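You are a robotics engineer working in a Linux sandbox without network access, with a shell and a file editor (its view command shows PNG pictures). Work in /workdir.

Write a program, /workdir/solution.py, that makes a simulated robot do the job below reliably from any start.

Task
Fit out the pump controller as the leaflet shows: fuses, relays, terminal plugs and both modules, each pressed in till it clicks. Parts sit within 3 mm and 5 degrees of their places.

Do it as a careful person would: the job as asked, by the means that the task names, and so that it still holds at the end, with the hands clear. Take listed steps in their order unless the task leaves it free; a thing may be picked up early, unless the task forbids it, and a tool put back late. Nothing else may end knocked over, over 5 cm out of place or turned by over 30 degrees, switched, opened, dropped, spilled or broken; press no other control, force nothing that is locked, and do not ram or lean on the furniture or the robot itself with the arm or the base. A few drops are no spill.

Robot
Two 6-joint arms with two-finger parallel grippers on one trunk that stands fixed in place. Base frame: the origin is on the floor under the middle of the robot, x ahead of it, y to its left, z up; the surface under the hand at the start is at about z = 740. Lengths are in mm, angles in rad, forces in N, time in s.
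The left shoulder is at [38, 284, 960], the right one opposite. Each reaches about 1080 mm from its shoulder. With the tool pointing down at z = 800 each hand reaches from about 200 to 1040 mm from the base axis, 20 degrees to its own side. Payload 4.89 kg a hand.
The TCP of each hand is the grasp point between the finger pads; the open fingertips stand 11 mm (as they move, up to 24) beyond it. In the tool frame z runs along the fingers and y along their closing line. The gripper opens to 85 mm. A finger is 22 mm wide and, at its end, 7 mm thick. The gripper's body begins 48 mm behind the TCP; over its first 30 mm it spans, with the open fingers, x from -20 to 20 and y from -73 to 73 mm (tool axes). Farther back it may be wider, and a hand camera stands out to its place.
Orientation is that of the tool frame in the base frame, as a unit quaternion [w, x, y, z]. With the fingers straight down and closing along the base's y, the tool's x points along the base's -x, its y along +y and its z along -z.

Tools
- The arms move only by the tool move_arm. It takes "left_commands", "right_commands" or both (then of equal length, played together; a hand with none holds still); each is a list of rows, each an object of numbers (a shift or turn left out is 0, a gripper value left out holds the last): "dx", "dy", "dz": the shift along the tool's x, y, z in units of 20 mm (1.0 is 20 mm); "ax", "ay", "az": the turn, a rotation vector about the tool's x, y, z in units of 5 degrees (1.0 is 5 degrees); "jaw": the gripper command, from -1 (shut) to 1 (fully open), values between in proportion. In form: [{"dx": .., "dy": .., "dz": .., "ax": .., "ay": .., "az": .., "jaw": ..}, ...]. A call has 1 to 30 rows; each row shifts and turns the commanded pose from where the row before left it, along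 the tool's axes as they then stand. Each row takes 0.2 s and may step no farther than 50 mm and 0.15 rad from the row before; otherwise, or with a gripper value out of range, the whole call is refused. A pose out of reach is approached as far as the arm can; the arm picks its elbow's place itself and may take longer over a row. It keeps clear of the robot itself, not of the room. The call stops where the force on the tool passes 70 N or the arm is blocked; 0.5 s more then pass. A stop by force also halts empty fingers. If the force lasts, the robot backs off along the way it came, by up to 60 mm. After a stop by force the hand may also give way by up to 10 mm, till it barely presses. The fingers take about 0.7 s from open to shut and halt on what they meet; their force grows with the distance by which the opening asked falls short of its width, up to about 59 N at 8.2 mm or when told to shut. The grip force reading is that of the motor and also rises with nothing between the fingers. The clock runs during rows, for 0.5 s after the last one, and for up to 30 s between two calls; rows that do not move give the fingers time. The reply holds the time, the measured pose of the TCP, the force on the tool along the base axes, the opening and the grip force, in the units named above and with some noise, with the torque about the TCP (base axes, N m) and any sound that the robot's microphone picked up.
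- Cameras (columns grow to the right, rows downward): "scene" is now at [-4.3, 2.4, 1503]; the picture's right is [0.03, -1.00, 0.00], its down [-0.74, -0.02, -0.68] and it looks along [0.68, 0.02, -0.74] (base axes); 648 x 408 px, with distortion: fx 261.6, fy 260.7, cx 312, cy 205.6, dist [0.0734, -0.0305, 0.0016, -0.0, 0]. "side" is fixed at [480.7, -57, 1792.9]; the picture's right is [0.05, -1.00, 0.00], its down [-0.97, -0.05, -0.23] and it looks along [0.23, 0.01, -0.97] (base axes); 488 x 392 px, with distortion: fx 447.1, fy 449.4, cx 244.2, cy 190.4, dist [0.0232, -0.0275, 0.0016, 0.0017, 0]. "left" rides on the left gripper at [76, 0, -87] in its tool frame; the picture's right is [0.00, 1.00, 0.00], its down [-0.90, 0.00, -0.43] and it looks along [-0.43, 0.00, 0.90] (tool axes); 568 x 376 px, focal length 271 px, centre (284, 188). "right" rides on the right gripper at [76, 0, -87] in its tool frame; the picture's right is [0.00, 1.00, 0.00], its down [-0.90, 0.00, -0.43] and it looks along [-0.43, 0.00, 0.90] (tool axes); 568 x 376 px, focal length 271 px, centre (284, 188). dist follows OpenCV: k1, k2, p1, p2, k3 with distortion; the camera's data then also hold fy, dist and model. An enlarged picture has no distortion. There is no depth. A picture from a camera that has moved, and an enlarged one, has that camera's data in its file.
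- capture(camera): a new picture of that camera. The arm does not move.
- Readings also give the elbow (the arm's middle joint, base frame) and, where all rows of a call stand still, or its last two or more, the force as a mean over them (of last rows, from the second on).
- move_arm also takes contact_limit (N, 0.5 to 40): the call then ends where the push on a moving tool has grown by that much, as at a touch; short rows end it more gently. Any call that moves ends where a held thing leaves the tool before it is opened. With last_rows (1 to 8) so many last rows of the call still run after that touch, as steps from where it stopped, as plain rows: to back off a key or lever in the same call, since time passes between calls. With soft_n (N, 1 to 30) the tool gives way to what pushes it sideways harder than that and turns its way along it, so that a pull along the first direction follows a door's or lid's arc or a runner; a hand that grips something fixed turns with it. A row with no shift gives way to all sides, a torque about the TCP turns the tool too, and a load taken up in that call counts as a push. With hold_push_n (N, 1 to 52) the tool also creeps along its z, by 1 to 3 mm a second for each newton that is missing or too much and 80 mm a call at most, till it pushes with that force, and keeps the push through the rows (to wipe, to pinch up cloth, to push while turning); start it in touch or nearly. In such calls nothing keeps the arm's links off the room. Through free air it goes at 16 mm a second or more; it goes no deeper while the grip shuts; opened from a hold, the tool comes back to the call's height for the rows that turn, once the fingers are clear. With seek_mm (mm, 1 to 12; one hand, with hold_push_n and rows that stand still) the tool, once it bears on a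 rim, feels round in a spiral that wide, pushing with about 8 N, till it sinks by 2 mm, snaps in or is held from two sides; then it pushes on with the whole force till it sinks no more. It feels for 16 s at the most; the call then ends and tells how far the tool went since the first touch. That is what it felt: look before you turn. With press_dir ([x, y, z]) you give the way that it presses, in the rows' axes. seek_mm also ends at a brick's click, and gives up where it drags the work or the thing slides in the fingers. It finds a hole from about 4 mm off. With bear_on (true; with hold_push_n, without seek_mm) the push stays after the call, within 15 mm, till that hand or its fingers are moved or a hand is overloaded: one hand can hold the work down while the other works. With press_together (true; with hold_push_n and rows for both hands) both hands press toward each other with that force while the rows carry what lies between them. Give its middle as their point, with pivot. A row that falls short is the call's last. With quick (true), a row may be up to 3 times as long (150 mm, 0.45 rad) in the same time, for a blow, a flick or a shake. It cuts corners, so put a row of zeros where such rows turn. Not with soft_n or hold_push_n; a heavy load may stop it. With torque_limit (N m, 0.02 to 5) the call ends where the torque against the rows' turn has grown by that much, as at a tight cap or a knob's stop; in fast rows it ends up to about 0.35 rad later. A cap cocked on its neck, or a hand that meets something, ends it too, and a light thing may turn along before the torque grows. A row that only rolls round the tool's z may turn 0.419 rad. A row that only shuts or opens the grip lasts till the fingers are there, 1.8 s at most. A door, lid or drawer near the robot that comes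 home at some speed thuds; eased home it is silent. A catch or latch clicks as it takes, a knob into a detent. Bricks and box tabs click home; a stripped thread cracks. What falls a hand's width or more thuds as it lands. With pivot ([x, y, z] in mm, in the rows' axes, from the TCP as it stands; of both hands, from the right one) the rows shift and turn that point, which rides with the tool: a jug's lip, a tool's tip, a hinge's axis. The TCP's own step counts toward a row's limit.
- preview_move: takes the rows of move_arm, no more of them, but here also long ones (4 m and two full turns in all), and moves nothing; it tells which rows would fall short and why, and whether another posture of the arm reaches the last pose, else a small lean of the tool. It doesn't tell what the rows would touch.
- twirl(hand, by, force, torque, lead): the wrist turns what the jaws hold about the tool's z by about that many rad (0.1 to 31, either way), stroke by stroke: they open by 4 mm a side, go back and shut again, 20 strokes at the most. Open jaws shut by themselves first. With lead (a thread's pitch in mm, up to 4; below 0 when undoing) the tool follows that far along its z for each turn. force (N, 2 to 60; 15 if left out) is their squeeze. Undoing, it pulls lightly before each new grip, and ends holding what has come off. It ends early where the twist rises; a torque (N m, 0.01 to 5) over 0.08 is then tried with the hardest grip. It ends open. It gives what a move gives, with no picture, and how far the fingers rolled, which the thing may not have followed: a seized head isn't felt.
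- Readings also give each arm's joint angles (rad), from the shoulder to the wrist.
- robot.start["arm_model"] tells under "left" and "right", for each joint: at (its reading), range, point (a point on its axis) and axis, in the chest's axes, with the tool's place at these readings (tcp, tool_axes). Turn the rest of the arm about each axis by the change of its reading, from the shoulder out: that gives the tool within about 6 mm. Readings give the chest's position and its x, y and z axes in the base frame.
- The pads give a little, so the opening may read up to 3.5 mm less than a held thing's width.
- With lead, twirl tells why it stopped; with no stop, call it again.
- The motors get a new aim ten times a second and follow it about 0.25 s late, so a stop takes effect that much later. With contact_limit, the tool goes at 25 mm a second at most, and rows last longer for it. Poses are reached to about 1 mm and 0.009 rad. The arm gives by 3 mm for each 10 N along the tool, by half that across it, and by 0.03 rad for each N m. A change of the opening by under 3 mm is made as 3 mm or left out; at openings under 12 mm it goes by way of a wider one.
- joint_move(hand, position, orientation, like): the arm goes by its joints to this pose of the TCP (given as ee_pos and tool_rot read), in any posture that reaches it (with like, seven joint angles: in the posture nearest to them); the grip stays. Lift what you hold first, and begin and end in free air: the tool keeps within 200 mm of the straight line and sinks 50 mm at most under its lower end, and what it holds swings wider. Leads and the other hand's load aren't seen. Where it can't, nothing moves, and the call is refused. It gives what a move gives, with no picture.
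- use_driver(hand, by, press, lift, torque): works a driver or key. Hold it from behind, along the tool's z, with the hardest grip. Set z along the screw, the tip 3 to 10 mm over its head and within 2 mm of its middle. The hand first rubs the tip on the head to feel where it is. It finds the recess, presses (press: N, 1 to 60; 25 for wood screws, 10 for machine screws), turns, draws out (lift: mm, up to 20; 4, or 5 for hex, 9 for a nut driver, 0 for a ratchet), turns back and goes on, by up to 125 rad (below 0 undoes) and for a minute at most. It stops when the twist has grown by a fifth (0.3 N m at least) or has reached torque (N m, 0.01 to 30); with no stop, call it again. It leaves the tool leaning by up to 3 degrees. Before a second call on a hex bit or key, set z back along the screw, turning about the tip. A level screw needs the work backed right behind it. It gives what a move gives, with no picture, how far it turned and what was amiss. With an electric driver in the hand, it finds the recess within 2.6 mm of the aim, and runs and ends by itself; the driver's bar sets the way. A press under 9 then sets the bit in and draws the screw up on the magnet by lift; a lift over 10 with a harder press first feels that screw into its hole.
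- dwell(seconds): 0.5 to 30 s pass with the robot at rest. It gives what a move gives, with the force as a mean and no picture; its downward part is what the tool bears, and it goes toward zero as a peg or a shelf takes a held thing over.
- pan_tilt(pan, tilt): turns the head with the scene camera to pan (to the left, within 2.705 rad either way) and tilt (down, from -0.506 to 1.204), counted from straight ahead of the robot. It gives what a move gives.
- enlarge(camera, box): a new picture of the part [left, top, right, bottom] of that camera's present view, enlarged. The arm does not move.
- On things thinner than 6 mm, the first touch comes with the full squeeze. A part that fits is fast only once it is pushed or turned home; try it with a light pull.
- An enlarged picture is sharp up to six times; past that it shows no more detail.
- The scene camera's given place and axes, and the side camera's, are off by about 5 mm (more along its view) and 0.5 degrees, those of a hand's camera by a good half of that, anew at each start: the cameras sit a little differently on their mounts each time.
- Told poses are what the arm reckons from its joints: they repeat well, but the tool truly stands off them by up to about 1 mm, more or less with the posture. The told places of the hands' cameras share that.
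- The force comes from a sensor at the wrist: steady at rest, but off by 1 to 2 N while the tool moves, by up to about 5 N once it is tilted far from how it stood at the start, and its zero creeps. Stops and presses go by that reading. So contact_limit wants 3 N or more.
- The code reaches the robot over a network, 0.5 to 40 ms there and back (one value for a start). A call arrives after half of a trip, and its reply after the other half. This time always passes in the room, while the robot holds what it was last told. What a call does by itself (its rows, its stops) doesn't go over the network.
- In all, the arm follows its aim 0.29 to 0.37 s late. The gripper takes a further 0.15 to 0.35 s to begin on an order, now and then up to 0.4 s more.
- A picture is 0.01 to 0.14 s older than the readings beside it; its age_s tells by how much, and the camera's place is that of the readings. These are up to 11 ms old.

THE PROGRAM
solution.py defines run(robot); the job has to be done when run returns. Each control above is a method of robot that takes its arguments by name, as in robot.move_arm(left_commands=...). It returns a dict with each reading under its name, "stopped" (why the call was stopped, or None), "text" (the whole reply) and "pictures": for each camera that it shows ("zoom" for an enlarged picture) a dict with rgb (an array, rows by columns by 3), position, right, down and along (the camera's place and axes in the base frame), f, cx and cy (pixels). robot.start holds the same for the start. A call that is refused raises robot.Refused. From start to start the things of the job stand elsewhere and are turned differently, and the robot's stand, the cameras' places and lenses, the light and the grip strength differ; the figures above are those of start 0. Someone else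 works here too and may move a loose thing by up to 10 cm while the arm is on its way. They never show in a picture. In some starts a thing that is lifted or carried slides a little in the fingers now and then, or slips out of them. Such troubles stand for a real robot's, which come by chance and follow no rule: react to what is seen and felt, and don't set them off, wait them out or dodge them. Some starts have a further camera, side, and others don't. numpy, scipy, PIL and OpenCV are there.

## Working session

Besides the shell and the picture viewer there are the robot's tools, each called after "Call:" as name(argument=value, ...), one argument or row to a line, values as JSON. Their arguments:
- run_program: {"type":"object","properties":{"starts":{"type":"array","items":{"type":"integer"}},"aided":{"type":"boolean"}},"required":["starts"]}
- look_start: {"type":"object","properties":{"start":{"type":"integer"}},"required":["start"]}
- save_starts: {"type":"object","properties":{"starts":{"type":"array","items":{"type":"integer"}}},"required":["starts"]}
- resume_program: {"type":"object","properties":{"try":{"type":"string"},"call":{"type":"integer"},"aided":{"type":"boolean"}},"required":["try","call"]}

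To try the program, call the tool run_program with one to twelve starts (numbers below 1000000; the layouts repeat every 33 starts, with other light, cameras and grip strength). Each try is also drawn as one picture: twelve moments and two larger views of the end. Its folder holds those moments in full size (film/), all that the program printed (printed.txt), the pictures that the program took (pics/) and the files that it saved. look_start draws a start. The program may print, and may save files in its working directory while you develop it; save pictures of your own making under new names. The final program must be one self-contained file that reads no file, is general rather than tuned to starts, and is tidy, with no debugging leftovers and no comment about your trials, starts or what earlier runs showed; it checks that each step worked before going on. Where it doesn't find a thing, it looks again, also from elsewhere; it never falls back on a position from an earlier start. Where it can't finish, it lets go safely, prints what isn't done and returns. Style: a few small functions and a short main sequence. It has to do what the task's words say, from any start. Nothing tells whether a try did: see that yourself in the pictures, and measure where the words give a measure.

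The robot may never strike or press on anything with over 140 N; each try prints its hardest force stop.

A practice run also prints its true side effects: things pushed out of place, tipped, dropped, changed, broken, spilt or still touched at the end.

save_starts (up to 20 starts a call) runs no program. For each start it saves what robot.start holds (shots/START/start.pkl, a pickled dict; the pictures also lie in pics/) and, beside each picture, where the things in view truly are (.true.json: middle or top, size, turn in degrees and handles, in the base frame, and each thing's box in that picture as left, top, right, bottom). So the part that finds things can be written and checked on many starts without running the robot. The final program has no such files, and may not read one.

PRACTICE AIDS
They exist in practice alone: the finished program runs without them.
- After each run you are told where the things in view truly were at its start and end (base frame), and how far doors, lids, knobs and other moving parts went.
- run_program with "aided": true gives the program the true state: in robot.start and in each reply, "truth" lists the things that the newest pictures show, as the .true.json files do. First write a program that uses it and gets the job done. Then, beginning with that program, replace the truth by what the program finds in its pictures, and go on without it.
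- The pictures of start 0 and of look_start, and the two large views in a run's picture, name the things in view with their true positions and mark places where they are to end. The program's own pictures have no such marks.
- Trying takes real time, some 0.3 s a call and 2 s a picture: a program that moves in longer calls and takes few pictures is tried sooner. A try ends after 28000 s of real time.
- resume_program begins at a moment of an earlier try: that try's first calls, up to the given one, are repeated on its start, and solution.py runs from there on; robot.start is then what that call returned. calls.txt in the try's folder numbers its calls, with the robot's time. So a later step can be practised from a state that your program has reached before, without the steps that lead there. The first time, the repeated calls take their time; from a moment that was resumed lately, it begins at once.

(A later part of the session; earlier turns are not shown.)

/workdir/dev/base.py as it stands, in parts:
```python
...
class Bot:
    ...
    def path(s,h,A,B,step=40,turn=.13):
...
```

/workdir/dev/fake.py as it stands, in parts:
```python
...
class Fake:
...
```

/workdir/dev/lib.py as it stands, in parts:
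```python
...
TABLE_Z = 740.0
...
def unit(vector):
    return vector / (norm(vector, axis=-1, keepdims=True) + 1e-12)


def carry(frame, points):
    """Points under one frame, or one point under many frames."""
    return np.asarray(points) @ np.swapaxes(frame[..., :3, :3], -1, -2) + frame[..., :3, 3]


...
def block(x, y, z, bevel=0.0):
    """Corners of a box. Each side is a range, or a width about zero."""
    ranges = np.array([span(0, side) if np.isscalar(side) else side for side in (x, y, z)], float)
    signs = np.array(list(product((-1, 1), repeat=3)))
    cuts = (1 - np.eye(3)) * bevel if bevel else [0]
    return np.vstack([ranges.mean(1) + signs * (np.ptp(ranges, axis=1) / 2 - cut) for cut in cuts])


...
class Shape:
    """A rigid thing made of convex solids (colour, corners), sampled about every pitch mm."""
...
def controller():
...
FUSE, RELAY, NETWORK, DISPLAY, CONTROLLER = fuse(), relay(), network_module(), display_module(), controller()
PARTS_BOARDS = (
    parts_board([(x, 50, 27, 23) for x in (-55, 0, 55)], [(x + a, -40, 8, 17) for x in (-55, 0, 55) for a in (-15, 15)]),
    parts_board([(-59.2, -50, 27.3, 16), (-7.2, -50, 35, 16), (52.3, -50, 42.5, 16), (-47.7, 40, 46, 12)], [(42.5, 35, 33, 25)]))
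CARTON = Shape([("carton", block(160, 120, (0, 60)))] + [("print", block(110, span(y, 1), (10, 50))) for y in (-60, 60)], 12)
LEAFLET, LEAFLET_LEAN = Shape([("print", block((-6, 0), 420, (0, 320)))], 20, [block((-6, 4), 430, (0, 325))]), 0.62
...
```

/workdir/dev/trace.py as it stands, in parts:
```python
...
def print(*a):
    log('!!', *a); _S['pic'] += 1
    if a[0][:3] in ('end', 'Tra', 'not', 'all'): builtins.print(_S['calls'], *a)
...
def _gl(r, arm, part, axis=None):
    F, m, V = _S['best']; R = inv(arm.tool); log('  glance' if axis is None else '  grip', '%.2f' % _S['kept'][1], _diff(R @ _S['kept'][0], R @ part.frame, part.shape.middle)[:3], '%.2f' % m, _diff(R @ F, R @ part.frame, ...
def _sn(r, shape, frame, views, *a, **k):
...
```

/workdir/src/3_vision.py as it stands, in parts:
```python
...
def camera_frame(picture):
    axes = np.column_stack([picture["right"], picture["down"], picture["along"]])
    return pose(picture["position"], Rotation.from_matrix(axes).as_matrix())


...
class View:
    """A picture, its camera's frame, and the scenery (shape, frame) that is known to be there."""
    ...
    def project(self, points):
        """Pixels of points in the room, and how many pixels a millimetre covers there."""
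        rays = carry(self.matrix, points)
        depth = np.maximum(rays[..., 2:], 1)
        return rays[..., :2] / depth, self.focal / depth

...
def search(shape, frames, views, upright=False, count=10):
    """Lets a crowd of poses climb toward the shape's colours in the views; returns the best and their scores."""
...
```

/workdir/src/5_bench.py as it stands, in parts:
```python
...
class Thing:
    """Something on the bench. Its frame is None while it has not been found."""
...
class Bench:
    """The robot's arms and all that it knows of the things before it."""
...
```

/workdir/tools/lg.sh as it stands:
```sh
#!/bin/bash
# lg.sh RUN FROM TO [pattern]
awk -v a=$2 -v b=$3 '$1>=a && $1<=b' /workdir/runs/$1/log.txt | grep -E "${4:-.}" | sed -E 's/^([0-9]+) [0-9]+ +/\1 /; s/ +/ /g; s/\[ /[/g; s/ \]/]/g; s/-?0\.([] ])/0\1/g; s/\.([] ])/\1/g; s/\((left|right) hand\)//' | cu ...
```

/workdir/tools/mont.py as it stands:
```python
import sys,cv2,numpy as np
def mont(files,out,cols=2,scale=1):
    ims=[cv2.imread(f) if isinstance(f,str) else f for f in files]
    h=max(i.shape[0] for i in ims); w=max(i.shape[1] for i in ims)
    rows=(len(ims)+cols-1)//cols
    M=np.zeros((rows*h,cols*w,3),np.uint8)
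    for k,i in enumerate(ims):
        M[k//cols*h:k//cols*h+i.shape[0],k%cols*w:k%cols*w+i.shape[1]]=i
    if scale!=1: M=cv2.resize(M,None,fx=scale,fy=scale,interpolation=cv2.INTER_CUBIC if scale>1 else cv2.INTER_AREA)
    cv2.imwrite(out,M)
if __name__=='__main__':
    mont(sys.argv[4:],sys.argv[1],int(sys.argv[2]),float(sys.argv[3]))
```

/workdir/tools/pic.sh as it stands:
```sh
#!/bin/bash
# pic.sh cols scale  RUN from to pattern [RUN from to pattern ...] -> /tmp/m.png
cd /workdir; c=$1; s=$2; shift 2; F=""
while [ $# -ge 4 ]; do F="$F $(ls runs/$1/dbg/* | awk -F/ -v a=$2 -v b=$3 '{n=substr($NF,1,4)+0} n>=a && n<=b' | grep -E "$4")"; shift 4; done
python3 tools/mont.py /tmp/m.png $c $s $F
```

Call:
run_program(
  starts=[0,4,6,7,8,22,30],
)

```text
start 0: the program ran to its end; ended at 3111 s after 2132 calls; force stops 0; side effects: none; picture: runs/018_start0/film.png
truly, at the start (base frame, mm): pump controller middle [653.0, -34.0, 762.0], turned 0.0 degrees; pump relay middle [713.0, 300.0, 761.0], turned -113.0 degrees; pump fuse middle [685.0, 120.0, 745.0], turned 85.0 degrees; pump relay middle [917.0, 3.0, 751.0], turned -7.0 degrees; pump fuse middle [746.0, 83.0, 745.0], turned 36.0 degrees; pump relay middle [832.0, 161.0, 751.0], turned -40.0 degrees; pump fuse middle [949.0, 225.0, 745.0], turned 101.0 degrees; terminal plug middle [850.0, -283.0, 758.0], turned -146.0 degrees; terminal plug middle [717.0, -162.0, 748.0], turned -36.0 degrees; terminal plug middle [679.0, -287.0, 748.0], turned 38.0 degrees; network module middle [898.0, -266.0, 759.0], turned -88.0 degrees; display module middle [846.0, -388.0, 753.0], turned 60.0 degrees; parts board middle [709.0, 310.0, 751.0], turned -99.0 degrees
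truly, at the end (base frame, mm): pump controller middle [652.0, 476.0, 776.0], turned -102.0 degrees; pump relay middle [591.0, 476.0, 752.0], turned 174.0 degrees; pump fuse middle [672.0, 594.0, 776.0], turned -102.0 degrees; pump relay middle [917.0, 3.0, 751.0], turned -7.0 degrees; pump fuse middle [641.0, 172.0, 745.0], turned 3.0 degrees; pump relay middle [832.0, 161.0, 751.0], turned -40.0 degrees; pump fuse middle [597.0, 0.0, 745.0], turned 1.0 degrees; terminal plug middle [850.0, -283.0, 758.0], turned -146.0 degrees; terminal plug middle [717.0, -162.0, 748.0], turned -36.0 degrees; terminal plug middle [679.0, -287.0, 748.0], turned 38.0 degrees; network module middle [898.0, -266.0, 759.0], turned -88.0 degrees; display module middle [846.0, -388.0, 753.0], turned 60.0 degrees; parts board middle [546.0, 376.0, 751.0], turned -109.0 degrees; stock carton middle [780.0, -530.0, 770.0], turned -92.0 degrees
2132 not done: fuse, fuse, relay, relay, relay, green plug, orange plug, blue plug, network module, display module
2132 end sb=23 t=3111 cpu=512 mem=403

start 4: the program ran to its end; ended at 1210 s after 788 calls; force stops 0; side effects: none; picture: runs/018_start4/film.png
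truly, at the start (base frame, mm): pump controller middle [708.0, -52.0, 762.0], turned 176.0 degrees; pump relay middle [633.0, 285.0, 751.0], turned -89.0 degrees; pump fuse middle [920.0, 401.0, 745.0], turned -73.0 degrees; pump relay middle [898.0, 151.0, 751.0], turned 14.0 degrees; pump fuse middle [903.0, 75.0, 745.0], turned -117.0 degrees; pump relay middle [823.0, 362.0, 761.0], turned 119.0 degrees; pump fuse middle [710.0, 137.0, 745.0], turned 36.0 degrees; terminal plug middle [649.0, -256.0, 748.0], turned 13.0 degrees; terminal plug middle [675.0, -297.0, 749.0], turned -165.0 degrees; terminal plug middle [712.0, -219.0, 758.0], turned -90.0 degrees; network module middle [938.0, -204.0, 749.0], turned 146.0 degrees; display module middle [885.0, -328.0, 760.0], turned 40.0 degrees; parts board middle [800.0, -285.0, 751.0], turned -90.0 degrees; parts board middle [753.0, 272.0, 751.0], turned -84.0 degrees; stock carton middle [780.0, -530.0, 770.0], turned -92.0 degrees; stock carton middle [780.0, 530.0, 770.0], turned -87.0 degrees
truly, at the end (base frame, mm): pump controller middle [709.0, -51.0, 762.0], turned 176.0 degrees; pump relay middle [825.0, -107.0, 781.0], turned 176.0 degrees; pump fuse middle [829.0, -56.0, 767.0], turned -4.0 degrees; pump relay middle [770.0, -104.0, 782.0], turned 176.0 degrees; pump fuse middle [774.0, -52.0, 767.0], turned -4.0 degrees; pump relay middle [715.0, -99.0, 781.0], turned 176.0 degrees; pump fuse middle [719.0, -48.0, 767.0], turned 176.0 degrees; terminal plug middle [832.0, -3.0, 769.0], turned 176.0 degrees; terminal plug middle [773.0, 1.0, 769.0], turned 176.0 degrees; terminal plug middle [705.0, 6.0, 769.0], turned 176.0 degrees; network module middle [648.0, -95.0, 780.0], turned 176.0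 degrees; display module middle [612.0, -8.0, 769.0], turned 176.0 degrees; stock carton middle [780.0, 530.0, 770.0], turned -87.0 degrees; stock carton middle [780.0, -530.0, 770.0], turned -92.0 degrees
788 all parts are home
788 end sb=1 t=1210 cpu=119 mem=336

start 6: the program ran to its end; ended at 1025 s after 635 calls; force stops 0; side effects: none; picture: runs/018_start6/film.png
truly, at the start (base frame, mm): pump controller middle [840.0, 50.0, 762.0], turned -90.0 degrees; pump relay middle [716.0, 422.0, 751.0], turned -106.0 degrees; pump fuse middle [726.0, 169.0, 745.0], turned 47.0 degrees; pump relay middle [989.0, 92.0, 751.0], turned -131.0 degrees; pump fuse middle [773.0, 254.0, 745.0], turned -12.0 degrees; pump relay middle [972.0, 260.0, 751.0], turned 152.0 degrees; pump fuse middle [900.0, 267.0, 752.0], turned 74.0 degrees; terminal plug middle [964.0, -274.0, 748.0], turned 164.0 degrees; terminal plug middle [767.0, -207.0, 758.0], turned -99.0 degrees; terminal plug middle [937.0, -346.0, 748.0], turned -130.0 degrees; network module middle [661.0, -320.0, 755.0], turned -162.0 degrees; display module middle [652.0, -232.0, 759.0], turned -109.0 degrees; parts board middle [868.0, 359.0, 751.0], turned -91.0 degrees; parts board middle [776.0, -266.0, 751.0], turned -90.0 degrees
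truly, at the end (base frame, mm): pump controller middle [838.0, 31.0, 762.0], turned -90.0 degrees; pump relay middle [716.0, 422.0, 751.0], turned -106.0 degrees; pump fuse middle [806.0, 98.0, 760.0], turned -118.0 degrees; pump relay middle [989.0, 92.0, 751.0], turned -131.0 degrees; pump fuse middle [773.0, 254.0, 745.0], turned -12.0 degrees; pump relay middle [972.0, 260.0, 751.0], turned 152.0 degrees; pump fuse middle [835.0, 151.0, 767.0], turned -90.0 degrees; terminal plug middle [964.0, -274.0, 748.0], turned 164.0 degrees; terminal plug middle [767.0, -207.0, 758.0], turned -99.0 degrees; terminal plug middle [937.0, -346.0, 748.0], turned -130.0 degrees; network module middle [661.0, -320.0, 755.0], turned -162.0 degrees; display module middle [633.0, -184.0, 759.0], turned -111.0 degrees
635 not done: fuse, fuse, relay, relay, relay, green plug, orange plug, blue plug, network module, display module
635 end sb=23 t=1025 cpu=191 mem=408

start 7: the program ran to its end; ended at 5543 s after 3789 calls; force stops 0; side effects: none; picture: runs/018_start7/film.png
truly, at the start (base frame, mm): pump controller middle [790.0, 0.0, 762.0], turned -90.0 degrees; pump relay middle [683.0, 392.0, 751.0], turned 29.0 degrees; pump fuse middle [802.0, 404.0, 745.0], turned 172.0 degrees; pump relay middle [933.0, 385.0, 751.0], turned -150.0 degrees; pump fuse middle [658.0, 169.0, 745.0], turned 79.0 degrees; pump relay middle [935.0, 217.0, 751.0], turned 40.0 degrees; pump fuse middle [686.0, 241.0, 745.0], turned 69.0 degrees; terminal plug middle [670.0, -90.0, 748.0], turned -85.0 degrees; terminal plug middle [942.0, -163.0, 748.0], turned -37.0 degrees; terminal plug middle [633.0, -237.0, 748.0], turned -126.0 degrees; network module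 middle [909.0, -63.0, 749.0], turned -122.0 degrees; display module middle [740.0, -397.0, 755.0], turned 146.0 degrees; parts board middle [800.0, 285.0, 751.0], turned -90.0 degrees; stock carton middle [780.0, 530.0, 770.0], turned -87.0 degrees; parts board middle [752.0, -307.0, 751.0], turned -89.0 degrees
truly, at the end (base frame, mm): pump controller middle [785.0, 2.0, 762.0], turned -88.0 degrees; pump relay middle [830.0, 68.0, 781.0], turned -88.0 degrees; pump fuse middle [780.0, 11.0, 767.0], turned 92.0 degrees; pump relay middle [828.0, 123.0, 781.0], turned -88.0 degrees; pump fuse middle [776.0, 121.0, 767.0], turned -88.0 degrees; pump relay middle [832.0, 13.0, 781.0], turned -88.0 degrees; pump fuse middle [778.0, 67.0, 767.0], turned 92.0 degrees; terminal plug middle [721.0, 118.0, 774.0], turned -87.0 degrees; terminal plug middle [942.0, -163.0, 748.0], turned -37.0 degrees; terminal plug middle [633.0, -237.0, 748.0], turned -126.0 degrees; network module middle [909.0, -63.0, 749.0], turned -122.0 degrees; display module middle [740.0, -397.0, 755.0], turned 146.0 degrees; stock carton middle [780.0, -530.0, 770.0], turned -92.0 degrees; stock carton middle [780.0, 530.0, 770.0], turned -87.0 degrees
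3789 not done: green plug, orange plug, blue plug, network module, display module
3789 end sb=41 t=5543 cpu=700 mem=415

start 8: the program ran to its end; ended at 1731 s after 1090 calls; force stops 0; side effects: none; picture: runs/018_start8/film.png
truly, at the start (base frame, mm): pump controller middle [700.0, -24.0, 762.0], turned -172.0 degrees; pump relay middle [923.0, 332.0, 751.0], turned -8.0 degrees; pump fuse middle [801.0, 194.0, 755.0], turned 115.0 degrees; pump relay middle [747.0, 353.0, 751.0], turned 7.0 degrees; pump fuse middle [865.0, 137.0, 745.0], turned 14.0 degrees; pump relay middle [705.0, 244.0, 761.0], turned 12.0 degrees; pump fuse middle [790.0, 363.0, 745.0], turned 95.0 degrees; terminal plug middle [915.0, -384.0, 748.0], turned -11.0 degrees; terminal plug middle [895.0, -426.0, 748.0], turned -146.0 degrees; terminal plug middle [776.0, -371.0, 758.0], turned -142.0 degrees; network module middle [671.0, -380.0, 755.0], turned -57.0 degrees; display module middle [882.0, -317.0, 755.0], turned -135.0 degrees; stock carton middle [780.0, 480.0, 770.0], turned -87.0 degrees; parts board middle [800.0, 235.0, 751.0], turned -90.0 degrees; parts board middle [783.0, -346.0, 751.0], turned -77.0 degrees; stock carton middle [950.0, 470.0, 770.0], turned -94.0 degrees
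truly, at the end (base frame, mm): pump controller middle [700.0, -24.0, 762.0], turned -172.0 degrees; pump relay middle [826.0, -54.0, 781.0], turned -172.0 degrees; pump fuse middle [764.0, -10.0, 767.0], turned 8.0 degrees; pump relay middle [771.0, -62.0, 781.0], turned -172.0 degrees; pump fuse middle [710.0, -19.0, 767.0], turned -172.0 degrees; pump relay middle [717.0, -70.0, 781.0], turned -172.0 degrees; pump fuse middle [818.0, -2.0, 767.0], turned 8.0 degrees; terminal plug middle [810.0, 49.0, 769.0], turned -172.0 degrees; terminal plug middle [751.0, 41.0, 769.0], turned -172.0 degrees; terminal plug middle [684.0, 30.0, 769.0], turned -172.0 degrees; network module middle [651.0, -80.0, 780.0], turned -172.0 degrees; display module middle [596.0, -3.0, 769.0], turned -171.0 degrees; stock carton middle [780.0, -580.0, 770.0], turned -92.0 degrees; stock carton middle [780.0, 480.0, 770.0], turned -87.0 degrees
1090 all parts are home
1090 end sb=8 t=1730 cpu=175 mem=333

start 22: the program ran to its end; ended at 1602 s after 972 calls; force stops 0; side effects: none; picture: runs/018_start22/film.png
truly, at the start (base frame, mm): pump controller middle [790.0, 150.0, 762.0], turned -90.0 degrees; pump relay middle [707.0, 557.0, 751.0], turned 96.0 degrees; pump fuse middle [864.0, 375.0, 755.0], turned 83.0 degrees; pump relay middle [915.0, 206.0, 751.0], turned 142.0 degrees; pump fuse middle [652.0, 436.0, 745.0], turned 29.0 degrees; pump relay middle [792.0, 394.0, 761.0], turned -114.0 degrees; pump fuse middle [652.0, 233.0, 745.0], turned -19.0 degrees; terminal plug middle [830.0, -26.0, 751.0], turned 2.0 degrees; terminal plug middle [660.0, -171.0, 748.0], turned 89.0 degrees; terminal plug middle [824.0, -219.0, 758.0], turned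 18.0 degrees; network module middle [693.0, -251.0, 749.0], turned -157.0 degrees; display module middle [697.0, -71.0, 757.0], turned -71.0 degrees; parts board middle [817.0, -138.0, 751.0], turned -90.0 degrees; stock carton middle [780.0, -380.0, 770.0], turned -92.0 degrees; parts board middle [863.0, 449.0, 751.0], turned -92.0 degrees
truly, at the end (base frame, mm): pump controller middle [790.0, 150.0, 762.0], turned -90.0 degrees; pump relay middle [838.0, 215.0, 781.0], turned -90.0 degrees; pump fuse middle [786.0, 160.0, 767.0], turned -90.0 degrees; pump relay middle [838.0, 160.0, 781.0], turned -90.0 degrees; pump fuse middle [786.0, 215.0, 767.0], turned 90.0 degrees; pump relay middle [838.0, 270.0, 781.0], turned -90.0 degrees; pump fuse middle [786.0, 270.0, 767.0], turned 90.0 degrees; terminal plug middle [733.0, 270.0, 769.0], turned -90.0 degrees; terminal plug middle [733.0, 210.0, 769.0], turned -90.0 degrees; terminal plug middle [733.0, 142.0, 769.0], turned -90.0 degrees; network module middle [838.0, 93.0, 780.0], turned -90.0 degrees; display module middle [754.0, 50.0, 769.0], turned -90.0 degrees; stock carton middle [780.0, 680.0, 770.0], turned -87.0 degrees
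972 all parts are home
972 end sb=2 t=1602 cpu=163 mem=336

start 30: the program ran to its end; ended at 1371 s after 862 calls; force stops 1, the hardest at 98 N; side effects: none; picture: runs/018_start30/film.png
truly, at the start (base frame, mm): pump controller middle [695.0, -58.0, 762.0], turned -13.0 degrees; pump relay middle [931.0, 225.0, 751.0], turned 114.0 degrees; pump fuse middle [776.0, 134.0, 745.0], turned 153.0 degrees; pump relay middle [652.0, 300.0, 751.0], turned 108.0 degrees; pump fuse middle [883.0, 222.0, 755.0], turned 69.0 degrees; pump relay middle [756.0, 398.0, 751.0], turned 1.0 degrees; pump fuse middle [669.0, 183.0, 745.0], turned -2.0 degrees; terminal plug middle [866.0, -318.0, 758.0], turned -78.0 degrees; terminal plug middle [868.0, -389.0, 748.0], turned -129.0 degrees; terminal plug middle [936.0, -164.0, 748.0], turned 87.0 degrees; network module middle [854.0, -257.0, 761.0], turned 95.0 degrees; display module middle [675.0, -378.0, 759.0], turned -175.0 degrees; parts board middle [796.0, -293.0, 751.0], turned -81.0 degrees; parts board middle [800.0, 285.0, 751.0], turned -90.0 degrees; stock carton middle [780.0, 530.0, 770.0], turned -87.0 degrees; stock carton middle [780.0, -530.0, 770.0], turned -92.0 degrees
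truly, at the end (base frame, mm): pump controller middle [696.0, -58.0, 762.0], turned -12.0 degrees; pump relay middle [696.0, -9.0, 781.0], turned -12.0 degrees; pump fuse middle [578.0, -36.0, 767.0], turned 168.0 degrees; pump relay middle [643.0, 3.0, 781.0], turned -12.0 degrees; pump fuse middle [685.0, -60.0, 767.0], turned -12.0 degrees; pump relay middle [589.0, 15.0, 781.0], turned -12.0 degrees; pump fuse middle [632.0, -48.0, 767.0], turned -12.0 degrees; terminal plug middle [566.0, -87.0, 769.0], turned -13.0 degrees; terminal plug middle [625.0, -100.0, 769.0], turned -13.0 degrees; terminal plug middle [691.0, -114.0, 769.0], turned -13.0 degrees; network module middle [762.0, -23.0, 780.0], turned -12.0 degrees; display module middle [786.0, -115.0, 769.0], turned -13.0 degrees; stock carton middle [780.0, 530.0, 770.0], turned -87.0 degrees; stock carton middle [780.0, -530.0, 770.0], turned -92.0 degrees
862 all parts are home
862 end sb=0 t=1371 cpu=137 mem=336
```

```bash
cd /workdir; for r in runs/018*; do echo == $r; tools/lg.sh $(basename $r) 0 9999 '!!.*:' 90 | head -12; done
```

```text
== runs/018_start0
331 !! fuse: the fingers did not get hold of it
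373 !! fuse: the fingers did not get hold of it
413 !! fuse: the fingers did not get hold of it
457 !! fuse: the fingers did not get hold of it
499 !! fuse: the fingers did not get hold of it
543 !! fuse: the fingers did not get hold of it
581 !! fuse: it did not come up with the fingers
868 !! fuse: it is nowhere to be seen
1185 !! fuse: it is nowhere to be seen
1302 !! fuse: the fingers met something
1475 !! fuse: the fingers did not get hold of it
1514 !! fuse: the fingers did not get hold of it
== runs/018_start22
491 !! relay: stopped in row 7 : the held thing left the tool; the commanded pose is now t
708 !! blue plug: stopped in row 14 : the held thing left the tool; the commanded pose is 
== runs/018_start30
== runs/018_start4
246 !! fuse: it has moved
== runs/018_start6
408 !! fuse: the fingers met something
444 !! fuse: the fingers cannot get at it
453 !! fuse: the fingers cannot get at it
462 !! fuse: the fingers cannot get at it
471 !! fuse: the fingers cannot get at it
480 !! fuse: the fingers cannot get at it
489 !! fuse: the fingers cannot get at it
498 !! fuse: the fingers cannot get at it
507 !! fuse: the fingers cannot get at it
516 !! fuse: the fingers cannot get at it
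525 !! fuse: the fingers cannot get at it
534 !! fuse: the fingers cannot get at it
== runs/018_start7
146 !! fuse: it has moved
158 !! fuse: it has moved
201 !! fuse: the fingers cannot get at it
211 !! fuse: the fingers cannot get at it
247 !! fuse: the fingers cannot get at it
256 !! fuse: the fingers cannot get at it
265 !! fuse: the fingers cannot get at it
277 !! fuse: it has moved
380 !! fuse: it has moved
392 !! fuse: it has moved
404 !! fuse: it has moved
417 !! fuse: it has moved
== runs/018_start8
712 !! orange plug: it did not come up with the fingers
733 !! orange plug: it did not come up with the fingers
758 !! orange plug: it did not come up with the fingers
780 !! orange plug: it did not come up with the fingers
803 !! orange plug: it did not come up with the fingers
849 !! orange plug: it did not come up with the fingers
917 !! blue plug: stopped in row 23 : the held thing left the tool; the commanded pose is 
954 !! blue plug: the arm did not get there
```

```bash
cd /workdir; python3 tools/ins.py 018_start0 | head -12| cut -c1-150; python3 tools/ins.py 018_start6 | head -10 | cut -c1-150;  python3 tools/ins.py 018_start7 | cut -c1-130 | head -12; tools/lg.sh 018_start0 200 331 'grip|glance|bear|insp|seat' 170 | tail -22
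```

```text
0:135 fuse l w10 0>0 MV MV B8 [0.2 -0.1] 8.2/4..8.1/9 I.83[0.4 7.1 0.2] B56*  5.3/3..-0.2/12 I.84[0.6 1 0.1]
0:187 fuse l w10 0>0 MV MV B8 [0.7 0.1] 8.1/2..7.5/8 I.91[391.1 40.9 7.7]
0:319 fuse r w10 8>15 ! the fingers did not g
0:361 fuse r w10 8>15 ! the fingers did not g
0:404 fuse r w10 8>15 ! the fingers did not g
0:444 fuse r w10 8>15 ! the fingers did not g
0:488 fuse r w10 7>15 ! the fingers did not g
0:530 fuse r w10 8>15 ! the fingers did not g
0:574 fuse l w10 18>15 ! it did not come up wi ! it is nowhere to be s ! it is nowhere to be s
0:1297 fuse l w10 -9>0 ! the fingers met somet
0:1463 fuse l w10 9>15 ! the fingers did not g
0:1505 fuse l w10 9>15 ! the fingers did not g
6:192 fuse l w10 25>0 MV MV B8 [-0.4 0.1] 6.8/4..6.7/10 I.80[0.3 6.5 0.2] B56*  4.9/4..0.3/13 I.84[0.2 0.4 0.1]
6:247 fuse l w10 0>0 MV MV B8 [0.6 -0.5] 6.7/4..6.4/11 I.75[34.3 6.8 27.6]
6:403 fuse l w38 0>0 ! the fingers met somet ! the fingers cannot ge ! the fingers cannot ge ! the fingers cannot ge ! the fingers cannot ge ! the fin
7:143 fuse l w10 14>15 ! it has moved
7:155 fuse l w10 0>0 ! it has moved
7:167 fuse l w10 0>0 MV MV B8 [-3.2 -0.1] 26.1/4..26.0/11 I.84[7.5 0.5 31.3] ! the fingers cannot ge ! the fingers cannot ge ! the
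7:274 fuse l w10 51>15 ! it has moved
7:286 fuse r w10 0>60 STAGE B2 [-0.3 0.3] 1.8/3..1.8/3 I.76[272.3 7.8 92.1]
7:309 fuse r w10 -29>60 MV B8 [-0.1 0.7] 6.0/4..5.7/9 I.84[0.9 4.9 1] B56*  3.5/2..-1.9/15 I.86[0.9 0.1 0.4]
7:377 fuse l w38 0>0 ! it has moved
7:389 fuse l w38 1>0 ! it has moved
7:401 fuse l w38 1>0 ! it has moved
7:413 fuse r w10 13>15 ! it has moved
7:427 fuse r w10 -2>0 B8 [0.1 0.1] 8.9/3..8.7/12 I.82[1.7 6.1 2.8] B56*  3.9/3..-1.5/11 I.80[2.1 0.8 0.3]
7:484 fuse l w38 1>0 MV MV B8 [0.4 0.5] 6.2/2..5.0/9 I.82[1.7 5.9 0.6] B56*  2.9/3..-1.9/7 I.77[1.9 0 3.6]
201 grip 0.74 [0 0 0] 0.74 [-0.9 0 1 0 -0.9 0] MOVED
202 seat 0.79 [0.2 0.7 0.9 -0.2 -0.1 -0.1] 
210 bear 8 - lat [0.7 0.1] 8.1/2 8.0/5 7.5/8 7.2/3 end [-0.1 0.2] Flat [-1.6 0.4] [-0.3 0] cop
217 seat 0.26 [1.3 0 0.6 -1.8 0.7 -0.9] NOT SEEN
319 inspect 0.91 [-123.8 370.7 33.7 -166.8 -1.3 11.5] off [391.1 40.9 7.7]
319 PLAN fuse right w 10 [464.1 333.5 808] 8 > 15 seat cpu 88
323 glance 0.87 [0.3 0.3 0.1] 0.89 [1.4 0.3 -1.6 0 2.4 -0.1] 
```

```bash
cd /workdir; tools/lg.sh 018_start0 210 222 . 170;echo; tools/lg.sh 018_start6 262 290 . 170; echo; tools/lg.sh 018_start7 0 170 'calib|near|glance' 150; tools/pic.sh 3 0.8 018_start0 201 217 'grip|insp' 018_start6 262 290 'insp'  018_start7 146 146 glance
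```

```text
210 bear 8 - lat [0.7 0.1] 8.1/2 8.0/5 7.5/8 7.2/3 end [-0.1 0.2] Flat [-1.6 0.4] [-0.3 0] cop
211 mv l {} [588 -37.9 793.6] F [0.1 -0.2 2] op 17.6 
212 mv l {'contact_limit': 6} [587.8 -37.7 793.6] F [-1 0.7 0.8] op 17.6 stopped in row 3 : TOUCH
215 mv l {} [636.5 -17.7 836] F [1.8 -1.4 -18.1] op 18.0 
217 seat 0.26 [1.3 0 0.6 -1.8 0.7 -0.9] NOT SEEN
217 FIND fuse
218 mv l {} [590.8 3.8 847.1] F [-1 -0.3 -19.9] op 18.0 
220 find_part 1 0.46 [590.4 -58 838.7] up [0.9 0.4 0.1]
221 mv l {} [607.5 -15.8 907.5] F [-0.5 -1.1 -17.8] op 18.0 

271 bear 8 - lat [0.6 -0.5] 6.7/4 6.7/6 6.6/8 6.4/11 6.4/4 end [-0.2 -0.6] Flat [-0.9 -2.8] [-0.2 -0.8] cop
272 mv l {} [838.6 115.4 794.5] F [7.5 -1.7 -2] op 18.0 
273 mv l {'contact_limit': 6} [836.7 115.7 794.4] F [0.2 -0.5 -0.6] op 18.8 stopped in row 3 : TOUCH
278 seat 0.32 [-0.4 3.4 -1.1 -3.7 -1.3 -2] NOT SEEN
278 FIND fuse
281 find_part 1 0.00 [894.4 133 745] up [0.1 -1 0.2]
282 find_part 1 0.27 [885.2 135.4 793.3] up [-0.8 -0.5 0.2]
286 find_part 3 0.21 [891.1 138.4 783.1] up [-0.9 0.2 -0.3]

35 near controller 0.75 [11.3 1.2 -5.5 -0.2 -0.5 -0.3]
35 near controller 0.58 [15.4 -0.4 -5.9 0.6 -1.3 0.8]
35 near controller 0.49 [8.3 -2.5 -1 0 -5.1 -0.3]
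35 near controller 0.51 [8 3.2 -5.7 -0.9 -3.8 1]
35 near controller 0.50 [8.7 2.2 -3.2 1.3 -5 0.3]
35 calib left [-7.3 2.1 -5.3 0.5 2.6 -3.2] [785.9 -1.4 740 0 0 -85.6]
46 near controller 0.70 [5.5 1 1 2 -0.3 -3.6]
46 near controller 0.78 [1.1 1 3.8 -0.1 0.3 -4.4]
46 near controller 0.64 [4.5 -1.3 1.7 0.4 1.1 -2.7]
46 near controller 0.84 [2.6 4.2 3.8 0.3 -0.1 -4.2]
46 near controller 0.66 [3.9 1.8 3.7 0.2 -1.4 -3.6]
46 calib right [1.1 -1.6 3.5 -0.3 0.1 0.1] [789.5 -0.1 740 0 0 -89.4]
48 near carton 0.78 [-4 -5.8 0 0 0 -0.2]
50 near carton 0.79 [2.9 -7.2 0 0 0 -1.2]
52 near parts board 0.79 [-1 -4.9 0 0 0 -1]
55 near parts board 0.69 [7.6 5.4 0 0 0 2.5]
57 near carton 0.80 [11.9 3.7 0 0 0 3.2]
59 near carton 0.77 [3.2 5.2 0 0 0 1.7]
146 glance 0.58 [1.1 -0.8 0.7] 0.69 [-1.2 -0.6 4.7 -6.8 1.4 -2] MOVED
158 glance 0.19 [-1.7 -0.9 -0.9] 0.71 [-2.5 -5.2 -0.5 3.5 0.1 -0.2] MOVED
170 glance 0.71 [1.4 0.5 0.7] 0.51 [-0.4 0.4 -2.6 -11.9 20.4 1.8] MOVED
```

View /tmp/m.png

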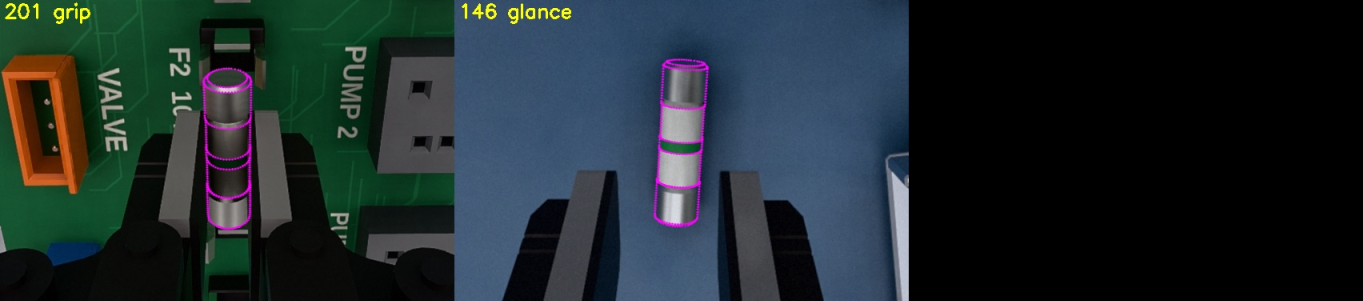

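```bash
cd /workdir
sed -i 's/np.allclose(r\[:3, :3\], part.frame\[:3, :3\])/np.allclose(r[:3, :3], part.frame[:3, :3], atol=1e-4)/' dev/trace.py
python3 tools/ins.py '018_start[48]' 'green|orang|blue|netw|disp' | sed 's/ MV//g' | cut -c1-140; python3 tools/ins.py '018_start[23]?' 'green|orang|blue|netw|disp' | grep -v STAGE | sed 's/ MV//g' | cut -c1-140; grep -h -A1 "passed\|70 N\|force on" runs/018_start30/log.txt runs/013_start21/log.txt | cut -c1-260; grep -h "FIT.*True" runs/018_start{4,8,22,30}/log.txt | python3 -c "
import sys,re,numpy as np,collections
D=collections.defaultdict(list)
for l in sys.stdin: D[l.split('FIT ')[1].split(' True')[0]].append(np.array(re.search(r'\[(.*)\]',l)[1].split(),float))
for k,v in D.items(): print(k,np.mean(v,0).round(1)[:3],np.std(v,0).round(1)[:3])"
```

```text
4:530 green r w23 -30>60 STAGE B2 [-0.3 0.4] -0.5/5..-0.5/5 I.76[382.4 15.3 131.7]
4:557 green l w16 1>0 B40* [-0.6 0.3] 7.8/3..0.7/14 I.76[1.2 0.9 1]
4:598 orang l w30 -33>15 B40* [0 -0.1] 8.2/3..0.7/17 I.70[0.9 1.6 0.7]
4:637 blue l w38 -45>45 B40* [-0.3 0.3] 6.9/4..0.0/12 I.71[0.8 1.6 0.7]
4:673 netwo r w46 0>0 STAGE B2 [-0.1 -0.2] -0.6/3..-0.6/3 I.89[341 16.2 177.3]
4:701 netwo r w46 -45>45 B40* [-0.5 -0.6] 7.0/3..-0.7/34 I.72[0.5 0.1 0.6]
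4:746 displ r w56 13>15 B40* [-0.9 0.5] 8.9/2..-0.0/20 I.80[0.8 1.4 0.4]
8:543 green r w26 0>0 STAGE B2 [-0 0] 0.7/2..0.7/2 I.70[316.5 15.1 174.3]
8:566 green l w23 45>-45 STAGE B2 [0.1 0.4] 1.2/3..1.2/3 I.72[314 15.3 171.5]
8:589 green l w16 -1>0 B40* [0.5 0.4] 7.8/3..-0.6/17 I.72[1.5 1.3 0.3]
8:627 orang r w30 45>-45 STAGE B2 [0.3 -0.5] 1.5/4..1.5/4 I.75[267.9 15.2 143.4]
8:655 orang l w16 1>0 B40 [-0.3 0.4] 8.3/2..0.5/41 I.69[2.1 5.7 15.2]
8:704 orang l w16 15>0 ! it did not come up wi
8:725 orang l w16 15>0 ! it did not come up wi
8:746 orang l w16 16>0 ! it did not come up wi
8:771 orang r w16 -2>15 ! it did not come up wi
8:793 orang r w16 -17>0 ! it did not come up wi
8:843 orang r w16 -16>0 ! it did not come up wi
8:865 orang r w30 0>0 B40* [0.4 -0.1] 11.2/4..2.4/26 I.73[1.4 2.4 2.1]
8:907 blue r w26 -45>45 STAGE ! stopped in row 23 (ri
8:929 blue r w38 -30>60 STAGE B2 [0.2 -0.3] -1.1/5..-1.1/5 ! the arm did not get t
8:964 blue l w16 0>0 B40* [0.7 -0.1] 8.2/3..0.6/21 I.71[1 1.5 0.7]
8:1004 netwo r w46 -47>60 B40* [0.3 0.1] 5.9/3..-1.4/26 I.77[0.9 0.5 0.5]
8:1046 displ r w38 10>15 B40* [0.6 0.1] 9.3/4..0.4/26 I.84[0.8 1.7 0.4]
22:572 green l w16 -44>45 B40* [0.4 0.3] 7.7/3..0.2/13 I.71[0.4 0.5 0.5]
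22:631 orang l w16 -1>0 B40* [0.6 -0.1] 9.1/3..1.4/20 I.73[0.6 0.6 0.5]
22:695 blue l w16 0>0 ! stopped in row 14 (le
22:741 blue r w16 0>0 B40* [0.1 -0.5] 8.8/3..1.3/20 I.71[0.9 0.4 0.6]
22:861 netwo r w18 -45>45 B40* [0.2 0.3] 7.8/3..0.7/30 I.81[0.1 0.3 0.9]
22:931 displ l w56 -45>45 B40* [0.5 -0.5] 8.7/3..0.0/19 I.85[0.4 1.4 0.5]
30:513 green l w16 1>0 B40* [0.6 0.2] 8.3/2..0.5/22 I.69[0.9 0.5 0.3]
30:606 orang l w16 -1>0 B40* [0.1 0.6] 7.8/4..0.3/12 I.73[1.4 1.2 0.7]
30:673 blue l w16 -45>45 B40 [0.5 -0] 6.5/4..-0.2/41 I.66[0.4 4.5 9.8] B56*  5.4/4..4.1/56 I.66[1.2 1.2 0.8]
30:780 netwo l w46 -45>45 B40* [0.5 -0.2] 7.1/4..-0.1/25 I.83[0.6 0.5 2]
30:820 displ r w56 -31>60 B40* [-0.3 -0.4] 9.6/2..1.1/17 I.83[1 1.8 1.1]
752 1197     mv r {} [ 692.6 -115.1  805.5] F [-0.7 -0.2  4.7] op 0.0 heard: snap | stopped in row 2 (right hand): the force on the tool passed its limit at 98 N (the readings are from after the stop)
752 1197   bear 56 CLICK lat [ 0.1 -0.2] 5.4/4 5.4/8 5.4/10 5.3/15 5.3/16 5.2/21 5.2/23 5.1/25 5.1/29 5.0/31 4.9/34 4.9/37 4.6/41 4.5/42 4.5/44 4.4/48 4.3/50 4.2/54 4.1/56 -0.1/4 end [ 1.7 -0.5] Flat [-4.1 -1.9] [-1.3 -0.5] cop [ 8.9 -0. ] [ 9.6 -2.3]
--
975 1458     mv l {} [664.4 168.  804.6] F [-0.8  0.4  3.8] op 0.0 heard: snap | stopped in row 2 (left hand): the force on the tool passed its limit at 83 N (the readings are from after the stop)
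975 1458   bear 56 CLICK lat [-0.8  0.6] 4.6/4 4.5/6 4.5/9 4.4/13 4.3/15 4.3/20 4.2/22 4.1/26 4.0/28 3.9/30 3.9/35 3.8/36 3.8/41 3.7/43 3.7/47 3.6/49 3.6/53 3.7/55 -1.0/4 end [-1.9  0.4] Flat [ 2.8 -2. ] [-0.3 -0.3]
fuse [-0.1 -0.1  0.5] [0.4 0.2 0.3]
relay [-0.   0.1  1.1] [0.3 0.2 0.3]
green plug [ 0.1 -1.   0.8] [0.2 0.4 0.3]
orange plug [ 0.3 -1.   1.4] [0.3 0.3 0.7]
blue plug [ 0.2 -0.9  1.2] [0.2 0.2 0.5]
network module [0.  0.3 0.4] [0.3 0.4 0.2]
display module [0.1 0.2 1.6] [0.6 0.4 0.2]
```

```bash
cd /workdir; cat > dev/st.py <<'E'
import sys,glob,json,pickle,numpy as np,cv2,os
sys.path.insert(0,'/workdir/dev'); import lib as L; from lib import *; from fake import Fake
np.set_printoptions(precision=2,suppress=True,linewidth=200)
def load(run,call):
    fs=sorted(glob.glob(f'/workdir/runs/{run}/state/*.pkl'),key=lambda f:abs(int(os.path.basename(f)[:-4])-call)); D=pickle.load(open(fs[0],'rb'))
    A=(CONTROLLER,CARTON,*PARTS_BOARDS,LEAFLET); b=Bench(Fake(L,0)); b.plan_error=D['C']
    b.table,b.controller,*_=b.fixtures=[Thing('table',Shape(D['table'],boxes=[block(4000,4000,(0,TABLE_Z))]),frame=np.eye(4))]+[Thing(n,A[i],frame=F) for n,i,F in D['fix']]
    for p,d in zip(b.parts,D['parts']): p.frame=d['frame']
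    for a,E in zip(b.arms,D['E']): a.mount_error=E
    return b
def pics(run): return sorted(glob.glob(f'/workdir/runs/{run}/pics/*zoom.json'),key=lambda f:int(os.path.basename(f).split('_')[0]))
def view(f,arm,scenery=()):
    j=json.load(open(f)); j['rgb']=cv2.imread(glob.glob(f[:-5]+'.[pj][np]g')[0])[:,:,::-1].copy(); return View(j,camera_frame(j)@arm.mount_error,scenery)
E
ls runs/013_start2/pics | sed -n '1,3p;$p'; ls runs/013_start2/pics | grep -E "^2[0-9][0-9]_.*json" | tr '\n' ' '; du -sh runs; df -h /workdir | tail -1
```

```text
000_left.json
000_left.png
000_right.json
999_zoom.png
200_zoom.json 211_zoom.json 214_zoom.json 215_zoom.json 235_zoom.json 237_zoom.json 238_zoom.json 243_zoom.json 256_zoom.json 258_zoom.json 259_zoom.json 270_zoom.json 272_zoom.json 273_zoom.json 276_zoom.json 277_zoom.json 280_zoom.json 282_zoom.json 285_scene.json 286_zoom.json 287_zoom.json 288_zoom.json 289_zoom.json 290_zoom.json 291_zoom.json 292_zoom.json 293_zoom.json 294_zoom.json 295_zoom.json 296_zoom.json 297_zoom.json 298_zoom.json 299_zoom.json 3.9G	runs
/dev/vda        252G  5.7G   76G   7% /
```

```bash
cd /workdir; cat > /tmp/c.py <<'E'
import sys; sys.path.insert(0,'/workdir/dev'); from st import *
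run='013_start2'; b=load(run,206); C=b.controller.frame; P=carry(C,(-10,-4,27)); cand=[]
for f in pics(run):
    n=int(os.path.basename(f).split('_')[0])
    if n>1000: break
    j=json.load(open(f)); j['rgb']=np.zeros((376,568,3)); v=View(j,camera_frame(j)); px,s=v.project(P)
    if (px>60).all() and (px<v.size-60).all() and s[0]>2: cand.append((n,f,s[0],unit(v.eye-P)@C[:3,:3]))
for c in cand: print(c[0],round(c[2],1),c[3])
E
python3 /tmp/c.py | head -30
```

```text
259 2.2 [-0.6  0.   0.8]
273 2.2 [-0.39  0.6   0.7 ]
416 3.6 [-0.8  -0.09  0.59]
490 2.2 [-0.25  0.    0.97]
582 3.9 [-0.64 -0.32  0.69]
624 3.9 [-0.62  0.12  0.77]
656 3.9 [-0.69  0.38  0.62]
742 2.2 [-0.24  0.    0.97]
878 3.6 [-0.81 -0.1   0.58]
891 3.6 [-0.81 -0.1   0.58]
940 2.2 [-0.24  0.    0.97]
```

```bash
cd /workdir && ls && wc -l src/*.py
```

```text
dev
pics
runs
shots
solution.py
src
start0
tools
  184 src/1_geometry.py
  126 src/2_models.py
  319 src/3_vision.py
  154 src/4_arms.py
  233 src/5_bench.py
   95 src/6_plan.py
  208 src/7_skills.py
 1319 total
```

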